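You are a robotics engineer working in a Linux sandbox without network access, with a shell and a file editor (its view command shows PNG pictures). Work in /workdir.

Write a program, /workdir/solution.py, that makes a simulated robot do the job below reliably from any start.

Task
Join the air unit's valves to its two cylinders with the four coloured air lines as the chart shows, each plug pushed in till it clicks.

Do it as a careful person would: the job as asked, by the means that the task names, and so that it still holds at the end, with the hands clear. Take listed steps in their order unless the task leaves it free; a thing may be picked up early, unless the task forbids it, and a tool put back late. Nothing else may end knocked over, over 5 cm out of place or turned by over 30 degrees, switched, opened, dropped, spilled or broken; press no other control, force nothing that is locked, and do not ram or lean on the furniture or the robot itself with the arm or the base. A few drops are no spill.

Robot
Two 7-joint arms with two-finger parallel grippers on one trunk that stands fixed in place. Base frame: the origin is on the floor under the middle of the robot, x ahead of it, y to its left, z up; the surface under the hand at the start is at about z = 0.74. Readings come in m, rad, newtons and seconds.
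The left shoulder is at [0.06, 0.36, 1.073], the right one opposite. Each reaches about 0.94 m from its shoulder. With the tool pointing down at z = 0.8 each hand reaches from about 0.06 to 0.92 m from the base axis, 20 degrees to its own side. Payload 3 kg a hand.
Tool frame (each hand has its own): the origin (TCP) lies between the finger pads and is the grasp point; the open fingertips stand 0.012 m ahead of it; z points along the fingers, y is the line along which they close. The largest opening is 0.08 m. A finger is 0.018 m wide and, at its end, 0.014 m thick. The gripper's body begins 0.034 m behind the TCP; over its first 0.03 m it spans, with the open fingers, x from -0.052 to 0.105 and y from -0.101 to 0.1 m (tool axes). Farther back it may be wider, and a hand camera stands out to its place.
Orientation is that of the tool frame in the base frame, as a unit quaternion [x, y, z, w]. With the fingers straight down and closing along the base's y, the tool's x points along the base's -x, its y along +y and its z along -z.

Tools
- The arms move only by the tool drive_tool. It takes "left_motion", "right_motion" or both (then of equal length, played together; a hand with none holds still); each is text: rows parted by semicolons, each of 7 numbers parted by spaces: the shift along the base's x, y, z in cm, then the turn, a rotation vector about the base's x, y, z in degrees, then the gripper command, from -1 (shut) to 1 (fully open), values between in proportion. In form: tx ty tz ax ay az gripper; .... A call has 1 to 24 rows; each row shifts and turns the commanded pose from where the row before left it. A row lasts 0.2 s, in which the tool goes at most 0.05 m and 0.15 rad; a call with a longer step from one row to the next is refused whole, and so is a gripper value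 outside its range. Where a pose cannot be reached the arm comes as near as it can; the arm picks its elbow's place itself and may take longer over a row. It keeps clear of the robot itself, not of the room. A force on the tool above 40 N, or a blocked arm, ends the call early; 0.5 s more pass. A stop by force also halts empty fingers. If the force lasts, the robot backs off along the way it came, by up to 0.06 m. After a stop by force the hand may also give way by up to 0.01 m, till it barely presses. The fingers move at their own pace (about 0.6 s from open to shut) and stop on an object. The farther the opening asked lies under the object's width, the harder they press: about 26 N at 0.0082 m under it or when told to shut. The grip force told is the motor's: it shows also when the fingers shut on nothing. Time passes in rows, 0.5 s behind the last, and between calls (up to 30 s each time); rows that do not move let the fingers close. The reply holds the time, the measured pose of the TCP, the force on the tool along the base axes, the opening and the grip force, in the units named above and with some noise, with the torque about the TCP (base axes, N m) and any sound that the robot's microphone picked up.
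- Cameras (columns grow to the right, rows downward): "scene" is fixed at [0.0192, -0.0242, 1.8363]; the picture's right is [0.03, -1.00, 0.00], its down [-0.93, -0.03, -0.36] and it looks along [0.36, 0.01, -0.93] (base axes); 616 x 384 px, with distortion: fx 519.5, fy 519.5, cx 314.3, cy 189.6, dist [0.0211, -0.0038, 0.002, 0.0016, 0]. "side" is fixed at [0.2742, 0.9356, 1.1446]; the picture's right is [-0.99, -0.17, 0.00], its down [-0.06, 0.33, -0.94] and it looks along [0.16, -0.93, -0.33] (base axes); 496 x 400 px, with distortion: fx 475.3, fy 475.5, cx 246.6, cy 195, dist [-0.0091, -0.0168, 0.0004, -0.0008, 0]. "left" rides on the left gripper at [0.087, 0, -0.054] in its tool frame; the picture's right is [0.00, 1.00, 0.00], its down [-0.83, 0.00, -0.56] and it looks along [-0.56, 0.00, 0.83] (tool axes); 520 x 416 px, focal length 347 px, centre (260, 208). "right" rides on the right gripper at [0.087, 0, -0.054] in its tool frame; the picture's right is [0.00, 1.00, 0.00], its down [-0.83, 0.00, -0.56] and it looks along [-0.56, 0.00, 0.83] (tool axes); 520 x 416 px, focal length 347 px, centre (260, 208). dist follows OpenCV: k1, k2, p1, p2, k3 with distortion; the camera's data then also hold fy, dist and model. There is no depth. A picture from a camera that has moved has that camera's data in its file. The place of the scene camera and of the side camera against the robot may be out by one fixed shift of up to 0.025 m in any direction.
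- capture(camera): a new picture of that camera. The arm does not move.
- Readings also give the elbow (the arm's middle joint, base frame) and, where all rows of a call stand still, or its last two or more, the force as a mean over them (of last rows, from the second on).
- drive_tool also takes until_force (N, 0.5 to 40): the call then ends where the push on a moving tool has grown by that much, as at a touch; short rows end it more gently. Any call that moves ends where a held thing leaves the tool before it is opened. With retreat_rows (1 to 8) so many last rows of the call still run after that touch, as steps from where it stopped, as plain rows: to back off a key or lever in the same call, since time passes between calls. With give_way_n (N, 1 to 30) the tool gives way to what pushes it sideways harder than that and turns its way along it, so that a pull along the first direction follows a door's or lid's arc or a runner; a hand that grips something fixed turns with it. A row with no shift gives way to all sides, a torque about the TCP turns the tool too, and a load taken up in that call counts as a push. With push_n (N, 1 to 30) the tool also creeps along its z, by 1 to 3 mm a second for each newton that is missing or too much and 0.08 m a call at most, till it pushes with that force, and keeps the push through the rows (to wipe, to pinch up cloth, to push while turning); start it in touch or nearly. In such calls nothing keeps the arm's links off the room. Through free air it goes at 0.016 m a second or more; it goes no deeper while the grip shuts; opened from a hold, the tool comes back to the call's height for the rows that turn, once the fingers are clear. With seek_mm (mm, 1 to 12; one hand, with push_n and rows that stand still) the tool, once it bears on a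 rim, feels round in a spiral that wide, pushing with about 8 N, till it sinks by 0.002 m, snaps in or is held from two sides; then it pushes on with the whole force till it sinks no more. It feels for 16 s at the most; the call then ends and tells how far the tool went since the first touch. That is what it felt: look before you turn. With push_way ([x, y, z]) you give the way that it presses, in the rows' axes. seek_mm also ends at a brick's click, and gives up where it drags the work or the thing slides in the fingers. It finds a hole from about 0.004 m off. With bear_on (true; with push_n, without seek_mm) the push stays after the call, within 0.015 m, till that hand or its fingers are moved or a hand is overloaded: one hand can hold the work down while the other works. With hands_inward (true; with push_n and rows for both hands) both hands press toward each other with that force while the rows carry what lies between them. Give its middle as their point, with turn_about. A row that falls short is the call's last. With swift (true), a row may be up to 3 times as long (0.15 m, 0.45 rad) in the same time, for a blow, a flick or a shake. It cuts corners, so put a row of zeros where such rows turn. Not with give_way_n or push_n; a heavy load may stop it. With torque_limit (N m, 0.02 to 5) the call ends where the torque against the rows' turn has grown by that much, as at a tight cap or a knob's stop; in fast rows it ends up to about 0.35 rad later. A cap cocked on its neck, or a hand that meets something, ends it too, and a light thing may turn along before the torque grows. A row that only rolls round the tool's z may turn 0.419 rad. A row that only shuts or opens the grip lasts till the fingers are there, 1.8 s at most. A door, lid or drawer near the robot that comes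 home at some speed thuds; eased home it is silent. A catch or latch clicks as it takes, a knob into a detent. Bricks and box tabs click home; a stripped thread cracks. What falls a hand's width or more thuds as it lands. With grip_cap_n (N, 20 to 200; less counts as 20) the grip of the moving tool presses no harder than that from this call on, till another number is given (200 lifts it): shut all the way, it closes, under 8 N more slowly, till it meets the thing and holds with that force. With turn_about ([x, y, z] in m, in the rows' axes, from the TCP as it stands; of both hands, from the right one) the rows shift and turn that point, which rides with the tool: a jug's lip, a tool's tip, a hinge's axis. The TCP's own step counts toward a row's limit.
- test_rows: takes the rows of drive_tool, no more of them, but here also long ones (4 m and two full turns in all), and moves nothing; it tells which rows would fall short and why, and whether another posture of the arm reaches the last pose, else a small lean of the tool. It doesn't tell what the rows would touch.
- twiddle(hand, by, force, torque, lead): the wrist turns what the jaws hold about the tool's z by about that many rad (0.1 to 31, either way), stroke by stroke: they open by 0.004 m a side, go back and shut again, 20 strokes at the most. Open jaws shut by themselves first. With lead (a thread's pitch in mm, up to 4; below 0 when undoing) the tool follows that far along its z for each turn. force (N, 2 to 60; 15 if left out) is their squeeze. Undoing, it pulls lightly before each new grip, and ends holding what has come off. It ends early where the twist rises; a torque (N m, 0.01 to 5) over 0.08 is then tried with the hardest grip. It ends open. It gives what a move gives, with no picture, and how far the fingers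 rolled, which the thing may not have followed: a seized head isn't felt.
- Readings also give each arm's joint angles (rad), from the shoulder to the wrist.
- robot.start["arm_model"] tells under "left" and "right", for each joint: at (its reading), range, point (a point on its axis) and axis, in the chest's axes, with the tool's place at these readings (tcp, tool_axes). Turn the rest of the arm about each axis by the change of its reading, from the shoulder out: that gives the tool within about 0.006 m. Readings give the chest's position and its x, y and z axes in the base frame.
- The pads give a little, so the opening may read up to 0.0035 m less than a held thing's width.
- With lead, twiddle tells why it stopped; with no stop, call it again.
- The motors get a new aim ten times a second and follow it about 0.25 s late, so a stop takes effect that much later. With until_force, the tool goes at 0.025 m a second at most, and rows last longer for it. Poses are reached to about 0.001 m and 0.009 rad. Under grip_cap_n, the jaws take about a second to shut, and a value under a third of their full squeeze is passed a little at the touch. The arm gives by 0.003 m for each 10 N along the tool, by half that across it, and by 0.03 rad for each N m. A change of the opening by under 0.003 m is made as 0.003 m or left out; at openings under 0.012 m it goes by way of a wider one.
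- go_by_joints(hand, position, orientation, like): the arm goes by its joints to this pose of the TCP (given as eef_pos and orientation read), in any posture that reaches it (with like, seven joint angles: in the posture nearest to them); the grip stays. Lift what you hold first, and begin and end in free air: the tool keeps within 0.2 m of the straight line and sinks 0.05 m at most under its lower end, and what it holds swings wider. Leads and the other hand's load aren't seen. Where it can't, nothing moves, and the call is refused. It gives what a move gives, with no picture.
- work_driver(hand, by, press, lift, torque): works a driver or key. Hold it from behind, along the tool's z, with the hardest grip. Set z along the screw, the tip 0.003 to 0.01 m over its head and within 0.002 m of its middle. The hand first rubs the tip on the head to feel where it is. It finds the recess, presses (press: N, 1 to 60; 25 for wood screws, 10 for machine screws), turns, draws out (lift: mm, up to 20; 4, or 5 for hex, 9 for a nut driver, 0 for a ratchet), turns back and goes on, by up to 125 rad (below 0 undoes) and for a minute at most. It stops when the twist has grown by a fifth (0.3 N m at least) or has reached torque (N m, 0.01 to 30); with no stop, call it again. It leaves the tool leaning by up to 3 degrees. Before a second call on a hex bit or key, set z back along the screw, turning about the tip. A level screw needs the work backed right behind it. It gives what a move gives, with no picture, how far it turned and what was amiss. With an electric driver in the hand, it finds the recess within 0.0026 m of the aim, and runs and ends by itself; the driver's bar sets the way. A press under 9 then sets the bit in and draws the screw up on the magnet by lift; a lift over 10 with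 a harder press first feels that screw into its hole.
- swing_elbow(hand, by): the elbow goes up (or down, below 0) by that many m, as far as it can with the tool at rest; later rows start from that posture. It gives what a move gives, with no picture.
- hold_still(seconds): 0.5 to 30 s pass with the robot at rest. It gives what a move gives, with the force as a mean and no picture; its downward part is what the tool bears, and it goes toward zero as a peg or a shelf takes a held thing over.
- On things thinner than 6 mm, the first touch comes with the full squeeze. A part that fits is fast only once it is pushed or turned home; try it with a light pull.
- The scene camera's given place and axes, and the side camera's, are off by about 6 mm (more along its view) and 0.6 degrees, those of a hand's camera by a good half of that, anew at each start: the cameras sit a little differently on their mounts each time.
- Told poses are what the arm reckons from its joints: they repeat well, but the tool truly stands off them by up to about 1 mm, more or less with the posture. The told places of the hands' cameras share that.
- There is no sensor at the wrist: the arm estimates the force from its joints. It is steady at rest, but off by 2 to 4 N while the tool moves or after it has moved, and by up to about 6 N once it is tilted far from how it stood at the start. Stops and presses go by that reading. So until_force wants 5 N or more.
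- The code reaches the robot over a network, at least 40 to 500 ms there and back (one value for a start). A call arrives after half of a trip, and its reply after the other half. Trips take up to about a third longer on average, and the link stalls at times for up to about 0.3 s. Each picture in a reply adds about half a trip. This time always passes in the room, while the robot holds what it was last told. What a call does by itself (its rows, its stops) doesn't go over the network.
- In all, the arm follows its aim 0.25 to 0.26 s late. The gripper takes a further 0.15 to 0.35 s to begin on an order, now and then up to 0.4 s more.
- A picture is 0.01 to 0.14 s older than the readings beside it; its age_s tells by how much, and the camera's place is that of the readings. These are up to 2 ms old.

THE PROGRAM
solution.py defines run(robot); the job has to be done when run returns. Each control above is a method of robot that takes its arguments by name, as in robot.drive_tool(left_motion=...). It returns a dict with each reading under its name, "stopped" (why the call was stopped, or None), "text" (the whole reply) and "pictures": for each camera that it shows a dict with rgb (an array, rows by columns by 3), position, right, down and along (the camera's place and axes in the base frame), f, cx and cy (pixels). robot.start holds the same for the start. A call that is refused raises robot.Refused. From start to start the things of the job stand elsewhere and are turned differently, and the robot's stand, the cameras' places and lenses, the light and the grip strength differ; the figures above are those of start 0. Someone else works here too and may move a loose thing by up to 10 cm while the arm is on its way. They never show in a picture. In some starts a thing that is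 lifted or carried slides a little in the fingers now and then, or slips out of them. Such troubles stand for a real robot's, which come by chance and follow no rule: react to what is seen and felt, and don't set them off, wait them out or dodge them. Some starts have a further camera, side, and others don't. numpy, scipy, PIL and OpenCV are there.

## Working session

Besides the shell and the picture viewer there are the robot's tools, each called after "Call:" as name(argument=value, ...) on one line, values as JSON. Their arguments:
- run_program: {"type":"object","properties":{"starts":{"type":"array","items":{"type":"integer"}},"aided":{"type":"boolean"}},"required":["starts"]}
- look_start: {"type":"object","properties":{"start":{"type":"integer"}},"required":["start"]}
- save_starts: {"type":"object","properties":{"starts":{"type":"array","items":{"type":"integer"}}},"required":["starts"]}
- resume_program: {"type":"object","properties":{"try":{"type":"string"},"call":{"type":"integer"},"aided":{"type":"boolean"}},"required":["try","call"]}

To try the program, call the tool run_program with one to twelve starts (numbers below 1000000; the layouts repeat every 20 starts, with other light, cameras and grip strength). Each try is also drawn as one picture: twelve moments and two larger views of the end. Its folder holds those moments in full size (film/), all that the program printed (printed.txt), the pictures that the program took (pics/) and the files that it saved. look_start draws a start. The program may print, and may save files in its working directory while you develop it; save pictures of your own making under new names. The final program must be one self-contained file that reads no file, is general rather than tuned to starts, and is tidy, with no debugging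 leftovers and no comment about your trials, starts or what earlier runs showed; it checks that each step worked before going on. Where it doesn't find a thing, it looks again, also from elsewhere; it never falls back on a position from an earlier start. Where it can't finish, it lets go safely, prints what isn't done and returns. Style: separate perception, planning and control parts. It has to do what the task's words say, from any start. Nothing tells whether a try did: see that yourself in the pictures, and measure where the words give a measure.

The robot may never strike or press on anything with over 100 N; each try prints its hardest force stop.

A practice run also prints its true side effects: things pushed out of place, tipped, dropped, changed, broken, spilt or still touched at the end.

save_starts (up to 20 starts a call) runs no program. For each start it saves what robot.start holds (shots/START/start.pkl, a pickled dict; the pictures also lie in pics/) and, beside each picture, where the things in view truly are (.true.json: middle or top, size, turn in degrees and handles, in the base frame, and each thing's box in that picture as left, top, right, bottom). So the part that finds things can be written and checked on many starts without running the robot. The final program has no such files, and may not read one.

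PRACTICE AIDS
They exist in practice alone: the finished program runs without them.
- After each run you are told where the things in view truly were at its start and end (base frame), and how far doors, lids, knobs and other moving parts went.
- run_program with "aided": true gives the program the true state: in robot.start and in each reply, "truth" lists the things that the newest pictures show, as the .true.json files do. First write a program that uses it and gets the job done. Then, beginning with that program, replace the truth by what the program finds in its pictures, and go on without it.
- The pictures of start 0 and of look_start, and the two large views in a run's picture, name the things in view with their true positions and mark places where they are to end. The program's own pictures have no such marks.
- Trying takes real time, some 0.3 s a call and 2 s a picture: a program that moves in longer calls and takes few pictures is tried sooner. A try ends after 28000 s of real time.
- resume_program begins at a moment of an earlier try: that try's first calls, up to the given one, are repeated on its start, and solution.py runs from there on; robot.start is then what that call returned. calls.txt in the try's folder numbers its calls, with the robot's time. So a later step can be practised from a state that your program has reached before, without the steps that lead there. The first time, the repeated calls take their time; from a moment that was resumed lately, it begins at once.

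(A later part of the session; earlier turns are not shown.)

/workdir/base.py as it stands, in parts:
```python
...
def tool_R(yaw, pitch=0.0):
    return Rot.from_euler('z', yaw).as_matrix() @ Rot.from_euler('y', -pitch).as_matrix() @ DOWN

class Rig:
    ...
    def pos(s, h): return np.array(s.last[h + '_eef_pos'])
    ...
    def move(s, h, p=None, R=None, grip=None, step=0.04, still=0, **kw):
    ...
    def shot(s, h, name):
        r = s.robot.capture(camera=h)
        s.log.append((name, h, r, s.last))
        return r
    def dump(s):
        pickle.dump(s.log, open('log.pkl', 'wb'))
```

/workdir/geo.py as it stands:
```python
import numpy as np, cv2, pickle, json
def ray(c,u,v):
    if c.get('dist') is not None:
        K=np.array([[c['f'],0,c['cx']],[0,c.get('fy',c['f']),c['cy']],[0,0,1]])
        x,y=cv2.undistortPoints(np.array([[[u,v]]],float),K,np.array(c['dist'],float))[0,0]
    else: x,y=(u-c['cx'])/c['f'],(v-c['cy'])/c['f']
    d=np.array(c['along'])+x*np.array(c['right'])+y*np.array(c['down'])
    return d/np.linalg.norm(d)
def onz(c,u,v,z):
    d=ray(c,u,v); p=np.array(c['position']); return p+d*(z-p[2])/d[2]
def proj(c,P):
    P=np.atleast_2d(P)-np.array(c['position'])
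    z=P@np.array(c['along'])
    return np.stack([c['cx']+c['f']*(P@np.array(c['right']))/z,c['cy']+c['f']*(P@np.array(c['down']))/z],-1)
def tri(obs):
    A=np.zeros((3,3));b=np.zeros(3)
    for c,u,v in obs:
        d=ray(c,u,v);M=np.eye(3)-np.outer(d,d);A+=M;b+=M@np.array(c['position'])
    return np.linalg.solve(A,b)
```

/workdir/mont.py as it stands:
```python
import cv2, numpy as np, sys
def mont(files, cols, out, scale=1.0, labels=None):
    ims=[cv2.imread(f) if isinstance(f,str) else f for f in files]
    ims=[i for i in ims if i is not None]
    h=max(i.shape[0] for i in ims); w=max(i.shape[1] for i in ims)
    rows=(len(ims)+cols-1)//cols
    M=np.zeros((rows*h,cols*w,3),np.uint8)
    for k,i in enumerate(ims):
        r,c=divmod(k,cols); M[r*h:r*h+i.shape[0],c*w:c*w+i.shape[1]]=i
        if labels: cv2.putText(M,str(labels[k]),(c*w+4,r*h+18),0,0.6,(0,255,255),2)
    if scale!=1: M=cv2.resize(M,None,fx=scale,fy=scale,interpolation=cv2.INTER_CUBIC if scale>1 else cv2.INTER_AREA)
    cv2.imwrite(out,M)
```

View /workdir/v/c.png

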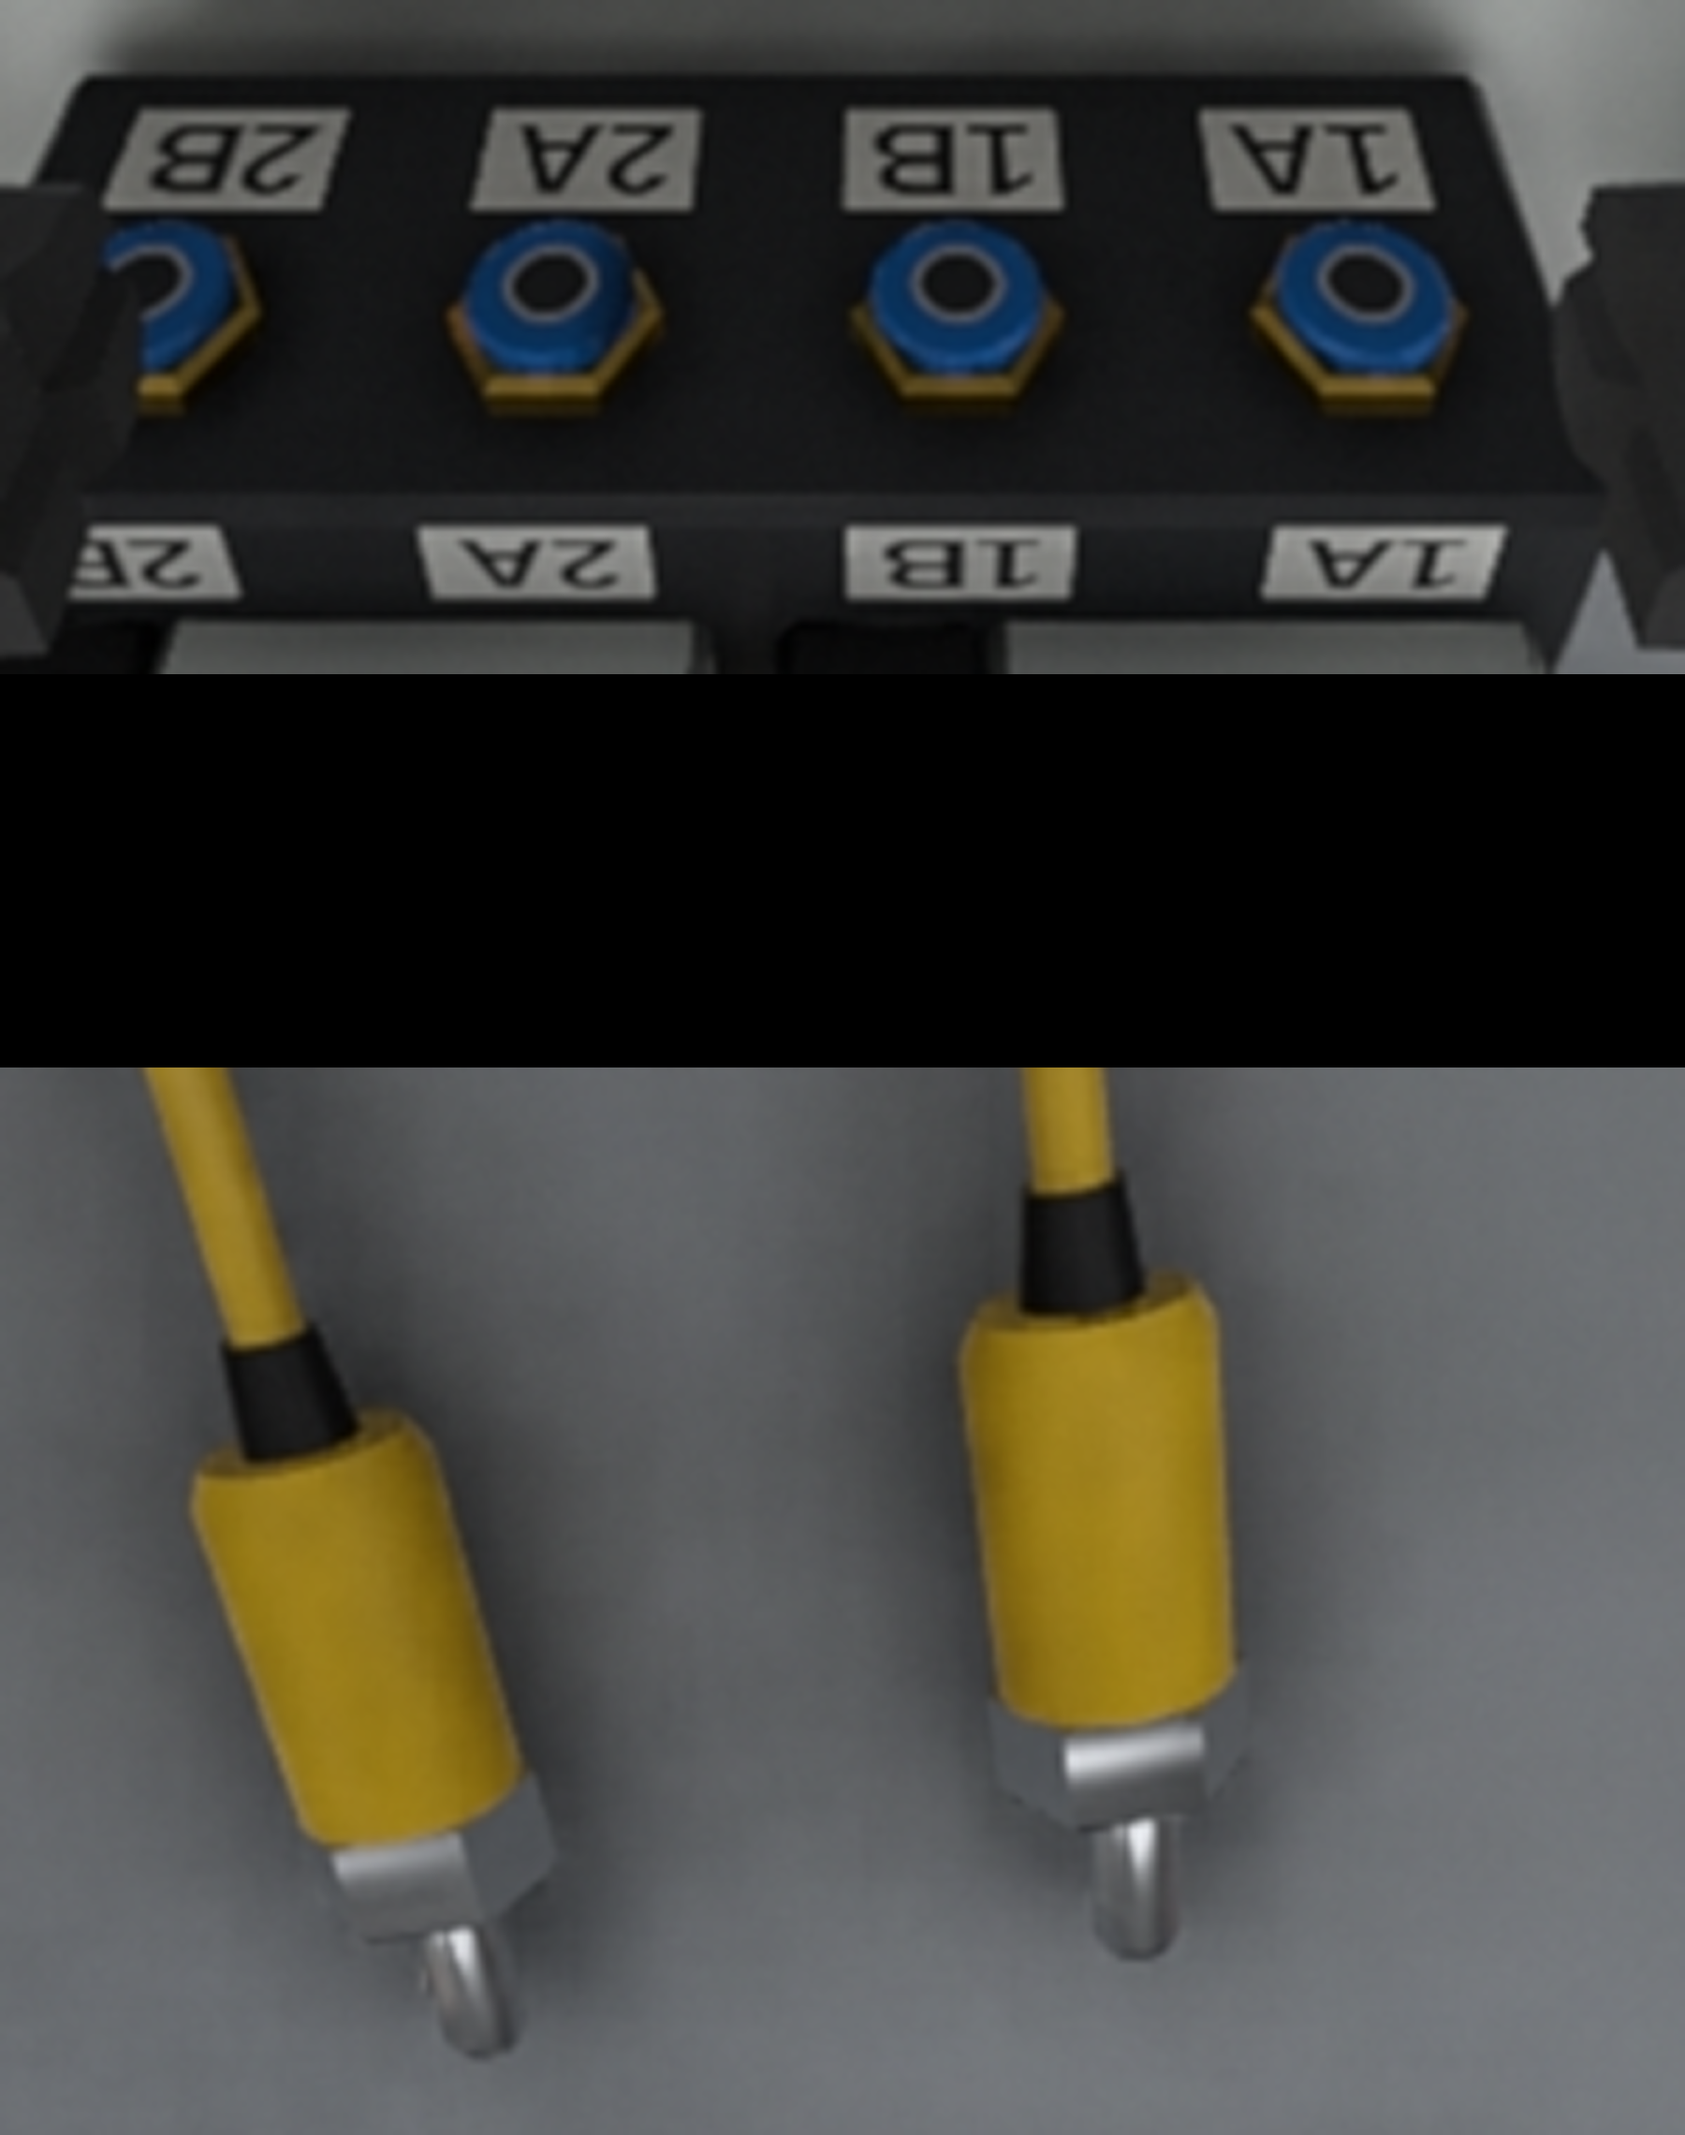

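```bash
cd /workdir; cat > m1.py <<'E'
from geo import *
from scipy import ndimage as ndi
L=pickle.load(open('runs/003_start0/log.pkl','rb'))
def holes(rgb):
    f=rgb.astype(np.float32)
    b=(f[...,2]-f[...,0])/(f[...,2]+f[...,0]+20)
    m=b>0.25
    lab,n=ndi.label(m); out=[]
    for i,s in enumerate(ndi.find_objects(lab)):
        c=lab[s]==i+1
        if c.sum()<60: continue
        h=ndi.binary_fill_holes(c)&~c
        if h.sum()>10:
            y,x=np.nonzero(h); out.append((x.mean()+s[1].start,y.mean()+s[0].start,h.sum()))
    return out
obs={}
for k,(n,h,r,last) in enumerate(L):
    c=r['pictures']['left']
    for u,v,a in holes(c['rgb']):
        p=onz(c,u,v,0.78); j=int(np.argmin(abs(np.array([.189,.12,.051,.013,-.024,-.062,-.131,-.199])+.004-p[1])))
        obs.setdefault(j,[]).append((c,u,v)); print(k,j,round(u,1),round(v,1),a,p.round(4))
for j in sorted(obs):
    if len(obs[j])>1:
        P=tri(obs[j]); print(j,len(obs[j]),P.round(4),[ (proj(c,P)[0]-[u,v]).round(1).tolist() for c,u,v in obs[j]])
c=L[15][2]['pictures']['left']
s=1800/1708/6
def P(u,v,z=0.747): return onz(c,120+u*s-.42,30+(v*1800/1708-1140)/6-.42,z)
pts=[P(1085,1195),P(1097,1310),P(1133,1705),P(1143,1800),P(1152,1975)]
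print(np.array(pts).round(4)); print([round(np.linalg.norm(p-pts[0])*1000,1) for p in pts])
print(np.linalg.norm(P(985,1520)-P(1243,1490)),np.linalg.norm(P(1110,1920)-P(1192,1915)),np.linalg.norm(P(1038,1120)-P(1122,1115)))
E
python3 m1.py
```

```text
2 4 197.8 319.9 180 [ 0.4404 -0.031   0.78  ]
2 3 270.1 320.0 177 [0.4403 0.0058 0.78  ]
2 2 342.8 320.1 178 [0.4402 0.0429 0.78  ]
2 1 478.6 320.0 181 [0.4399 0.112  0.78  ]
3 0 323.0 322.5 185 [0.4404 0.1823 0.78  ]
3 1 192.8 323.6 181 [0.4407 0.1161 0.78  ]
9 5 401.0 292.8 140 [ 0.4408 -0.0715  0.78  ]
9 4 468.9 292.8 147 [ 0.4406 -0.0341  0.78  ]
9 7 156.4 293.1 148 [ 0.4416 -0.2077  0.78  ]
9 6 275.7 292.8 135 [ 0.4411 -0.1411  0.78  ]
1 2 [0.4442 0.1152 0.777 ] [[0.1, 0.5], [0.0, -0.5]]
4 2 [ 0.4437 -0.0317  0.7773] [[0.0, -0.2], [0.0, 0.2]]
[[0.4313 0.3307 0.747 ]
 [0.4367 0.3318 0.747 ]
 [0.4581 0.3357 0.747 ]
 [0.464  0.3369 0.747 ]
 [0.4759 0.3386 0.747 ]]
[np.float64(0.0), np.float64(5.5), np.float64(27.3), np.float64(33.3), np.float64(45.3)]
0.01382043261558362 0.004976131022886923 0.0040537216584485974
```

```bash
cd /workdir; cat > exp2.py <<'E'
def g_of(w): return w/0.04-1
def run(robot):
    g = Rig(robot)
    g.move('right', [0.40, -0.45, 1.05], tool_R(0))
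    c = np.array([0.461, 0.295, 0.747]); yaw = np.radians(10); a = np.array([np.cos(yaw), np.sin(yaw), 0])
    b = c - 0.0065*a
    g.move('left', b + [0,0,0.1], tool_R(yaw), grip=g_of(0.035))
    g.move('left', b + [0,0,0.03], tool_R(yaw)); g.shot('left', 'a')
    g.move('left', b + [0,0,0.007], tool_R(yaw), still=1); g.shot('left', 'b')
    g.move('left', grip=-1, still=3); g.shot('left', 'c')
    g.move('left', b + [0,0,0.04], tool_R(yaw)); g.shot('left', 'd')
    g.shot('side', 's')
    g.move('left', [0.36, 0.25, 0.82], tool_R(0), step=0.02); g.shot('left', 'e'); g.shot('scene', 's')
    port = np.array([0.4437, -0.029, 0.777])
    g.move('left', [0.36, port[1], 0.82], tool_R(0), step=0.02); g.shot('left', 'f'); g.shot('scene', 's'); g.shot('side', 's')
    g.move('left', port + [-0.045, 0, 0.05], tool_R(0), step=0.02); g.shot('left', 'g')
    g.move('left', port + [-0.04, 0, 0.007], tool_R(0), step=0.02, still=2); g.shot('left', 'h')
    r = g.move('left', port + [-0.015, 0, 0.007], tool_R(0), step=0.002, until_force=8); print(r['text']); g.shot('left', 'i')
    r = robot.drive_tool(left_motion='0 0 0 0 0 0 -1; 0 0 0 0 0 0 -1; 0 0 0 0 0 0 -1', push_n=22, seek_mm=5, push_way=[1, 0, 0]); print(r['text']); g.last = r
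    g.shot('left', 'j'); g.shot('side', 's')
    g.move('left', grip=g_of(0.026), still=3); g.shot('left', 'k')
    g.move('left', g.pos('left') + [0, 0, 0.08]); g.shot('left', 'l')
    g.move('left', g.pos('left') + [-0.08, 0.05, 0.12]); g.shot('left', 'm'); g.shot('side', 's')
    g.dump()
E
cat base.py exp2.py > solution.py
```

```text
(no output)
```

Call:
run_program(starts=[0], aided=true)

```text
start 0: the program ran to its end; ended at 35 s after 34 calls; force stops 2, the hardest at 40 N; side effects: none; picture: runs/004_start0/film.png
truly, at the start (base frame, m): blue air line middle [0.473, -0.372, 0.743]; blue tube plug middle [0.556, -0.321, 0.747], turned -71.0 degrees; blue tube plug middle [0.57, -0.362, 0.747], turned -71.0 degrees; red air line middle [0.525, 0.463, 0.743]; red tube plug middle [0.617, 0.428, 0.747], turned -124.0 degrees; red tube plug middle [0.592, 0.392, 0.747], turned -124.0 degrees; yellow air line middle [0.363, 0.3, 0.743]; yellow tube plug middle [0.453, 0.338, 0.747], turned -80.0 degrees; yellow tube plug middle [0.461, 0.295, 0.747], turned -80.0 degrees; green air line middle [0.295, -0.468, 0.743]; green tube plug middle [0.381, -0.423, 0.747], turned -75.0 degrees; green tube plug middle [0.392, -0.465, 0.747], turned -75.0 degrees; air line chart middle [0.668, -0.044, 0.875], turned -100.0 degrees; levelling foot middle [0.858, -0.421, 0.775], turned -87.0 degrees; tied tube coil middle [0.85, 0.41, 0.751], turned -160.0 degrees
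truly, at the end (base frame, m): blue air line middle [0.473, -0.372, 0.743]; blue tube plug middle [0.556, -0.321, 0.747], turned -71.0 degrees; blue tube plug middle [0.57, -0.362, 0.747], turned -71.0 degrees; red air line middle [0.525, 0.463, 0.743]; red tube plug middle [0.617, 0.428, 0.747], turned -124.0 degrees; red tube plug middle [0.592, 0.392, 0.747], turned -124.0 degrees; yellow air line middle [0.363, 0.3, 0.743]; yellow tube plug middle [0.453, 0.338, 0.747], turned -80.0 degrees; yellow tube plug middle [0.461, 0.295, 0.747], turned -80.0 degrees; green air line middle [0.295, -0.468, 0.743]; green tube plug middle [0.381, -0.423, 0.747], turned -75.0 degrees; green tube plug middle [0.392, -0.465, 0.747], turned -75.0 degrees; air line chart middle [0.668, -0.044, 0.875], turned -100.0 degrees
4031 -0.0282  0.7835] F [-0.2 -3.2  2.3] open 0.0 20.2 None [] t 19.5
move left aim [ 0.4287 -0.029   0.784 ] at [ 0.429  -0.0297  0.7834] F [-1.2  0.1  1. ] open 0.0 20.2 None [] t 22.9
time: 22.9
left_eef_pos: [0.429, -0.0297, 0.7834]
left_orientation: [-0.001, 1.0, 0.0, -0.002]
left_contact_force: [-1.2, 0.1, 1.0]
left_wrist_torque: [0.08, -0.14, -0.02]
left_opening: 0.0
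left_finger_force: 20.2
left_joint angles: [0.576, 0.51, 0.209, 2.238, -0.246, 0.419, 0.986]
left_elbow: [0.2391, 0.2229, 1.31]
right_eef_pos: [0.4002, -0.4493, 1.0497]
right_orientation: [0.001, 1.0, 0.0, 0.001]
right_contact_force: [-0.1, 0.9, 0.7]
right_wrist_torque: [-0.32, -0.09, 0.16]
right_opening: 0.08
right_finger_force: 0.1
right_joint angles: [-0.094, -0.602, -0.157, 2.698, -0.101, 1.04, -0.171]
right_elbow: [-0.0529, -0.3619, 1.38]
left joints allow a turn about the tool's z of: [5.236, -1.92]
chest position: [-0.0001, -0.0, 1.0732]
chest axes: [[1.0, 0.0, 0.0], [0.0, 1.0, 0.0], [0.0, 0.0, 1.0]]
stops so far: 1, the hardest at 40 N
time: 29.5
left_eef_pos: [0.4352, -0.0299, 0.7841]
left_orientation: [0.001, 1.0, 0.005, 0.002]
left_contact_force: [-3.1, 0.6, 2.7]
left_mean force: [-6.95, 0.5, 2.86]
left_wrist_torque: [0.2, 0.14, 0.12]
left_opening: 0.0
left_finger_force: 20.2
left_joint angles: [0.586, 0.515, 0.195, 2.22, -0.255, 0.433, 0.988]
left_elbow: [0.2389, 0.2221, 1.3081]
right_eef_pos: [0.4002, -0.4493, 1.0497]
right_orientation: [0.001, 1.0, 0.0, 0.001]
right_contact_force: [-0.7, 2.1, 0.3]
right_mean force: [-0.08, 1.11, 0.95]
right_wrist_torque: [-0.4, -0.15, 0.19]
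right_opening: 0.08
right_finger_force: 0.1
right_joint angles: [-0.094, -0.602, -0.157, 2.698, -0.101, 1.04, -0.171]
right_elbow: [-0.0529, -0.3619, 1.38]
left joints allow a turn about the tool's z of: [5.236, -1.92]
the left tool went since the first touch: [0.0001, -0.0005, 0.0004]
chest position: [-0.0002, -0.0, 1.0732]
chest axes: [[1.0, 0.0, 0.0001], [0.0, 1.0, 0.0], [-0.0001, 0.0, 1.0]]
stops so far: 2, the hardest at 40 N
stopped in row 3 (left hand): the force on the tool passed its limit at 40 N (the readings are from after the stop); the commanded pose is now the measured one
move left aim None at [ 0.4355 -0.031   0.7843] F [0.8 0.4 1.7] open 0.026 0.0 None [] t 31.7
move left aim [ 0.4355 -0.031   0.8643] at [ 0.4351 -0.0312  0.8642] F [0.  0.1 1.3] open 0.026 0.0 None [] t 32.9
move left aim [0.3551 0.0188 0.9842] at [0.3554 0.0193 0.9841] F [ 1.5 -1.4 -1. ] open 0.026 0.1 None [] t 34.5
```

```bash
cd /workdir; head -12 runs/004_start0/printed.txt; cat > show.py <<'E'
import sys,glob,os
from mont import *
d=sorted(glob.glob('runs/%03d_*'%int(sys.argv[1])))[0]
a=int(sys.argv[2]) if len(sys.argv)>2 else 1
b=int(sys.argv[3]) if len(sys.argv)>3 else 9999
f=[x for x in sorted(glob.glob(d+'/pics/*.png'),key=lambda x:int(os.path.basename(x).split('_')[0])) if a<=int(os.path.basename(x).split('_')[0])<=b]
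cols=int(sys.argv[4]) if len(sys.argv)>4 else 4
sc=float(sys.argv[5]) if len(sys.argv)>5 else 0.75
mont(f,cols,'v/a.png',sc,[os.path.basename(x)[:-4] for x in f]); print(len(f))
E
python3 show.py 4
```

```text
move right aim [ 0.4  -0.45  1.05] at [ 0.4002 -0.4493  1.0496] F [0.9 1.5 1.1] open 0.08 0.1 None [] t 2.8
move left aim [0.4546 0.2939 0.847 ] at [0.4544 0.294  0.8472] F [0.2 0.  2.9] open 0.0348 0.0 None [] t 4.8
move left aim [0.4546 0.2939 0.777 ] at [0.4544 0.2935 0.7765] F [ 0.  -1.   1.5] open 0.0348 0.0 None [] t 5.8
move left aim [0.4546 0.2939 0.754 ] at [0.4545 0.2945 0.7606] F [0.9 0.3 2. ] open 0.0348 0.0 stopped in row 2 (left hand): the force on the tool passed its limit at 40 N (the readings are from after the stop); the commanded pose is now the measured one [] t 7.0
move left aim None at [0.4555 0.2936 0.7657] F [-0.2 -1.1  7.7] open 0.0 20.6 None [] t 9.0
move left aim [0.4546 0.2939 0.787 ] at [0.4538 0.2953 0.784 ] F [0.1 0.  0.2] open 0.0 20.3 None [] t 10.0
move left aim [0.36 0.25 0.82] at [0.3601 0.2497 0.8209] F [ 2.2 -0.4  1.4] open 0.0 20.9 None [] t 12.2
move left aim [ 0.36  -0.029  0.82 ] at [ 0.3606 -0.0294  0.8194] F [ 0.1 -0.1  1.9] open 0.0 20.0 None [] t 16.1
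move left aim [ 0.3987 -0.029   0.827 ] at [ 0.3994 -0.0289  0.8276] F [-0.6  0.1  2.1] open 0.0 20.3 None [] t 17.7
move left aim [ 0.4037 -0.029   0.784 ] at [ 0.4031 -0.0282  0.7835] F [-0.2 -3.2  2.3] open 0.0 20.2 None [] t 19.5
move left aim [ 0.4287 -0.029   0.784 ] at [ 0.429  -0.0297  0.7834] F [-1.2  0.1  1. ] open 0.0 20.2 None [] t 22.9
time: 22.9
19
```

View /workdir/v/a.png

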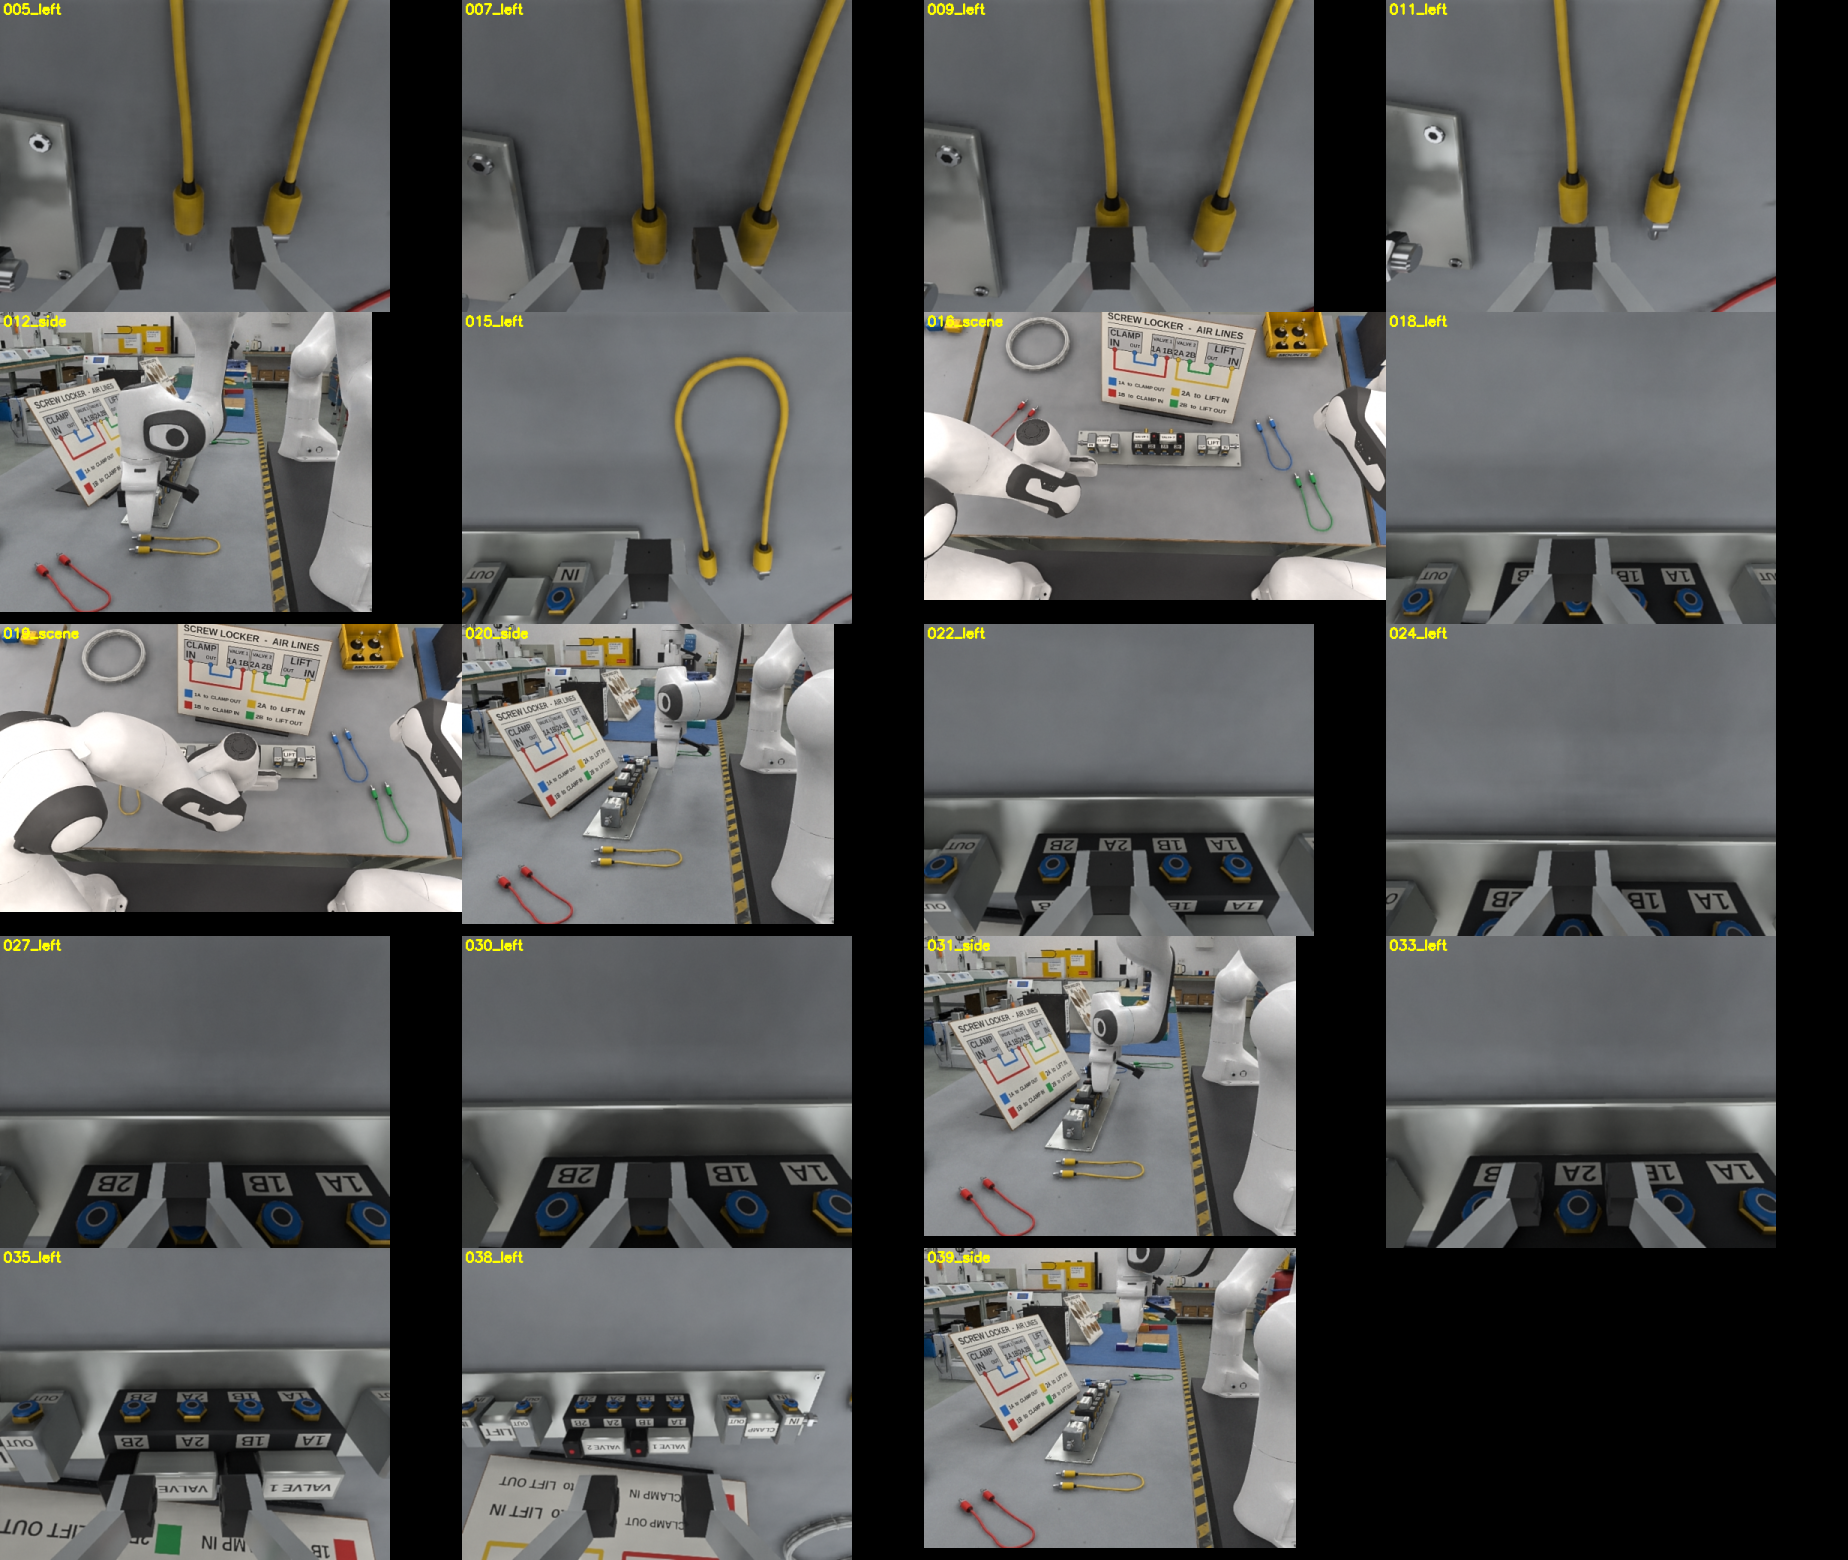

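```bash
cd /workdir; cat > exp3.py <<'E'
def g_of(w): return w/0.04-1
def run(robot):
    g = Rig(robot)
    g.move('right', [0.40, -0.25, 1.0], tool_R(0))
    g.move('right', [0.33, -0.12, 0.86], tool_R(np.pi/2, np.radians(35)))
    c = np.array([0.453, 0.338, 0.747]); yaw = np.radians(10); a = np.array([np.cos(yaw), np.sin(yaw), 0])
    b = c - 0.0065*a
    g.move('left', b + [0,0,0.1], tool_R(yaw), grip=g_of(0.035))
    g.move('left', b + [0,0,0.02], tool_R(yaw))
    g.move('left', b + [0,0,0.007], tool_R(yaw), still=1, until_force=10); g.shot('left', 'b')
    g.move('left', grip=-1, still=3); g.shot('left', 'c')
    g.move('left', b + [0,0,0.06], tool_R(yaw)); g.shot('left', 'd')
    g.shot('side', 's')
    g.move('left', [0.33, 0.30, 0.82], tool_R(0), step=0.02); g.shot('left', 'e'); g.shot('side', 's')
    g.move('left', [0.33, 0.12, 0.82], tool_R(0), step=0.02); g.shot('left', 'e'); g.shot('right', 's'); g.shot('side', 's')
    g.move('right', [0.33, -0.35, 0.90], tool_R(np.pi/2, np.radians(35)))
    port = np.array([0.4437, -0.029, 0.777])
    g.move('left', [0.36, port[1], 0.82], tool_R(0), step=0.02); g.shot('left', 'f'); g.shot('side', 's')
    g.move('left', port + [-0.045, 0, 0.05], tool_R(0), step=0.02); g.shot('left', 'g')
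    g.move('left', port + [-0.04, 0, 0.007], tool_R(0), step=0.02, still=2); g.shot('left', 'h')
    g.move('right', [0.38, -0.19, 0.83], tool_R(np.pi/2, np.radians(30))); g.shot('right', 's')
    r = g.move('left', port + [-0.015, 0, 0.007], tool_R(0), step=0.002, until_force=8); print(r['text']); g.shot('left', 'i'); g.shot('right', 's')
    r = robot.drive_tool(left_motion='0 0 0 0 0 0 -1; 0 0 0 0 0 0 -1; 0 0 0 0 0 0 -1', push_n=18, seek_mm=5, push_way=[1, 0, 0]); print(r['text']); g.last = r
    g.shot('left', 'j'); g.shot('right', 's')
    g.move('left', grip=g_of(0.026), still=3); g.shot('left', 'k')
    g.move('left', g.pos('left') + [0, 0, 0.08]); g.shot('left', 'l'); g.shot('right', 's')
    g.move('left', g.pos('left') + [-0.08, 0.05, 0.12]); g.shot('left', 'm'); g.shot('side', 's')
    g.dump()
E
cat base.py exp3.py > solution.py
```

```text
(no output)
```

Call:
run_program(starts=[0], aided=true)

```text
start 0: the program ran to its end; ended at 49 s after 42 calls; force stops 0; side effects: none; picture: runs/005_start0/film.png
truly, at the start (base frame, m): blue air line middle [0.473, -0.372, 0.743]; blue tube plug middle [0.556, -0.321, 0.747], turned -71.0 degrees; blue tube plug middle [0.57, -0.362, 0.747], turned -71.0 degrees; red air line middle [0.525, 0.463, 0.743]; red tube plug middle [0.617, 0.428, 0.747], turned -124.0 degrees; red tube plug middle [0.592, 0.392, 0.747], turned -124.0 degrees; yellow air line middle [0.363, 0.3, 0.743]; yellow tube plug middle [0.453, 0.338, 0.747], turned -80.0 degrees; yellow tube plug middle [0.461, 0.295, 0.747], turned -80.0 degrees; green air line middle [0.295, -0.468, 0.743]; green tube plug middle [0.381, -0.423, 0.747], turned -75.0 degrees; green tube plug middle [0.392, -0.465, 0.747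], turned -75.0 degrees; air line chart middle [0.668, -0.044, 0.875], turned -100.0 degrees; levelling foot middle [0.858, -0.421, 0.775], turned -87.0 degrees; tied tube coil middle [0.85, 0.41, 0.751], turned -160.0 degrees
truly, at the end (base frame, m): blue air line middle [0.473, -0.372, 0.743]; blue tube plug middle [0.556, -0.321, 0.747], turned -71.0 degrees; blue tube plug middle [0.57, -0.362, 0.747], turned -71.0 degrees; red air line middle [0.525, 0.463, 0.743]; red tube plug middle [0.617, 0.428, 0.747], turned -124.0 degrees; red tube plug middle [0.592, 0.392, 0.747], turned -124.0 degrees; yellow air line middle [0.333, -0.031, 0.755]; yellow tube plug middle [0.431, -0.029, 0.782], turned -90.0 degrees; yellow tube plug middle [0.32, 0.067, 0.747], turned 10.0 degrees; green air line middle [0.295, -0.468, 0.743]; green tube plug middle [0.381, -0.423, 0.747], turned -75.0 degrees; green tube plug middle [0.392, -0.465, 0.747], turned -75.0 degrees; air line chart middle [0.668, -0.044, 0.875], turned -100.0 degrees
 by as much as was asked; the commanded pose now lies on the row's line, as far along as the tool got [] t 33.6
time: 33.6
left_eef_pos: [0.4114, -0.0291, 0.7832]
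left_orientation: [0.001, 1.0, -0.002, -0.001]
left_contact_force: [-1.3, 0.2, 2.0]
left_wrist_torque: [0.18, -0.11, 0.17]
left_opening: 0.0128
left_finger_force: 26.5
left_joint angles: [1.983, 1.004, -1.098, 2.182, 1.29, 0.901, 0.038]
left_elbow: [0.013, 0.068, 1.2111]
right_eef_pos: [0.3799, -0.1893, 0.83]
right_orientation: [-0.682, 0.684, 0.182, 0.184]
right_contact_force: [-0.9, -1.1, 1.7]
right_wrist_torque: [-0.33, -0.32, 0.14]
right_opening: 0.08
right_finger_force: 0.1
right_joint angles: [0.049, 0.056, 0.4, 2.779, 1.435, 0.449, -2.485]
right_elbow: [0.152, -0.3231, 1.384]
left joints allow a turn about the tool's z of: [5.236, -1.92]
chest position: [-0.0001, -0.0, 1.0732]
chest axes: [[1.0, 0.0, 0.0], [0.0, 1.0, 0.0], [0.0, 0.0, 1.0]]
stopped in row 7 (left hand): the force on the tool changed by as much as was asked; the commanded pose now lies on the row's line, as far along as the tool got
time: 43.6
left_eef_pos: [0.4241, -0.0305, 0.7897]
left_orientation: [-0.002, 1.0, 0.004, -0.012]
left_contact_force: [-1.5, 0.9, 0.4]
left_mean force: [-8.05, -0.13, 1.26]
left_wrist_torque: [0.01, -0.1, 0.03]
left_opening: 0.0128
left_finger_force: 26.0
left_joint angles: [1.932, 0.984, -1.093, 2.142, 1.229, 0.925, 0.063]
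left_elbow: [0.0279, 0.068, 1.216]
right_eef_pos: [0.3799, -0.1893, 0.83]
right_orientation: [-0.682, 0.684, 0.182, 0.184]
right_contact_force: [-0.9, -0.8, 1.6]
right_mean force: [-0.89, -1.09, 1.85]
right_wrist_torque: [-0.37, -0.3, 0.14]
right_opening: 0.08
right_finger_force: 0.0
right_joint angles: [0.049, 0.056, 0.4, 2.779, 1.435, 0.449, -2.485]
right_elbow: [0.152, -0.3231, 1.384]
left joints allow a turn about the tool's z of: [5.236, -1.92]
the left tool went since the first touch: [0.0124, -0.0016, 0.0059]
chest position: [-0.0001, -0.0, 1.0732]
chest axes: [[1.0, 0.0, 0.0], [0.0, 1.0, 0.0], [0.0, 0.0, 1.0]]
heard: snap
stopped in row 3 (left hand): it sank and bears again, or is held from two sides; the commanded pose is now the measured one
move left aim None at [ 0.4241 -0.0305  0.7897] F [-0.1  0.6  0.7] open 0.0258 0.1 None [] t 45.9
move left aim [ 0.4241 -0.0305  0.8697] at [ 0.4251 -0.0308  0.8698] F [ 2.  -0.5 -0.4] open 0.0258 0.0 None [] t 47.1
move left aim [0.3451 0.0192 0.9898] at [0.3441 0.0197 0.9892] F [ 0.5 -2.2  1.1] open 0.0258 0.0 None [] t 48.9
```

```bash
cd /workdir; head -16 runs/005_start0/printed.txt; python3 show.py 5 1 999 4 0.85
```

```text
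move right aim [ 0.4  -0.25  1.  ] at [ 0.3998 -0.2497  0.9987] F [ 0.4 -0.2  0.5] open 0.08 0.1 None [] t 1.6
move right aim [ 0.33 -0.12  0.86] at [ 0.33   -0.1195  0.8611] F [0.9 0.8 3.6] open 0.08 0.1 None [] t 5.0
move left aim [0.4466 0.3369 0.847 ] at [0.4466 0.3364 0.8463] F [ 0.4 -1.1  2.3] open 0.0348 0.1 None [] t 7.2
move left aim [0.4466 0.3369 0.767 ] at [0.4467 0.3362 0.7675] F [ 1.2 -0.4  2.1] open 0.0348 0.1 None [] t 8.2
move left aim [0.4466 0.3369 0.754 ] at [0.4464 0.3377 0.7541] F [0.  0.6 0.6] open 0.0348 0.1 None [] t 9.6
move left aim None at [0.4463 0.3377 0.7541] F [-0.1  1.2  0.6] open 0.0128 25.8 None [] t 11.6
move left aim [0.4466 0.3369 0.807 ] at [0.4464 0.3364 0.806 ] F [ 0.4  1.  -0.2] open 0.0128 25.8 None [] t 12.8
move left aim [0.33 0.3  0.82] at [0.3307 0.3001 0.8206] F [ 0.8 -0.4  1.6] open 0.0128 26.0 None [] t 17.6
move left aim [0.33 0.12 0.82] at [0.3297 0.1207 0.8198] F [ 1.5 -0.1  1.1] open 0.0128 25.6 None [] t 20.6
move right aim [ 0.33 -0.35  0.9 ] at [ 0.3295 -0.3502  0.9001] F [-0.2  0.5  1. ] open 0.08 0.0 None [] t 23.9
move left aim [ 0.36  -0.029  0.82 ] at [ 0.3604 -0.0291  0.8196] F [ 0.  -0.3  1.5] open 0.0128 25.7 None [] t 26.1
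move left aim [ 0.3987 -0.029   0.827 ] at [ 0.3984 -0.0294  0.8272] F [ 0.2 -0.2  1.8] open 0.0128 25.8 None [] t 27.8
move left aim [ 0.4037 -0.029   0.784 ] at [ 0.4036 -0.0284  0.7841] F [ 0.2 -0.6  2.2] open 0.0128 26.4 None [] t 29.6
move right aim [ 0.38 -0.19  0.83] at [ 0.3797 -0.1891  0.8302] F [-1.  -1.4  2. ] open 0.08 0.1 None [] t 31.4
move left aim [ 0.4287 -0.029   0.784 ] at [ 0.4114 -0.0291  0.7832] F [-1.3  0.2  2. ] open 0.0128 26.5 stopped in row 7 (left hand): the force on the tool changed by as much as was asked; the commanded pose now lies on the row's line, as far along as the tool got [] t 33.6
time: 33.6
23
```

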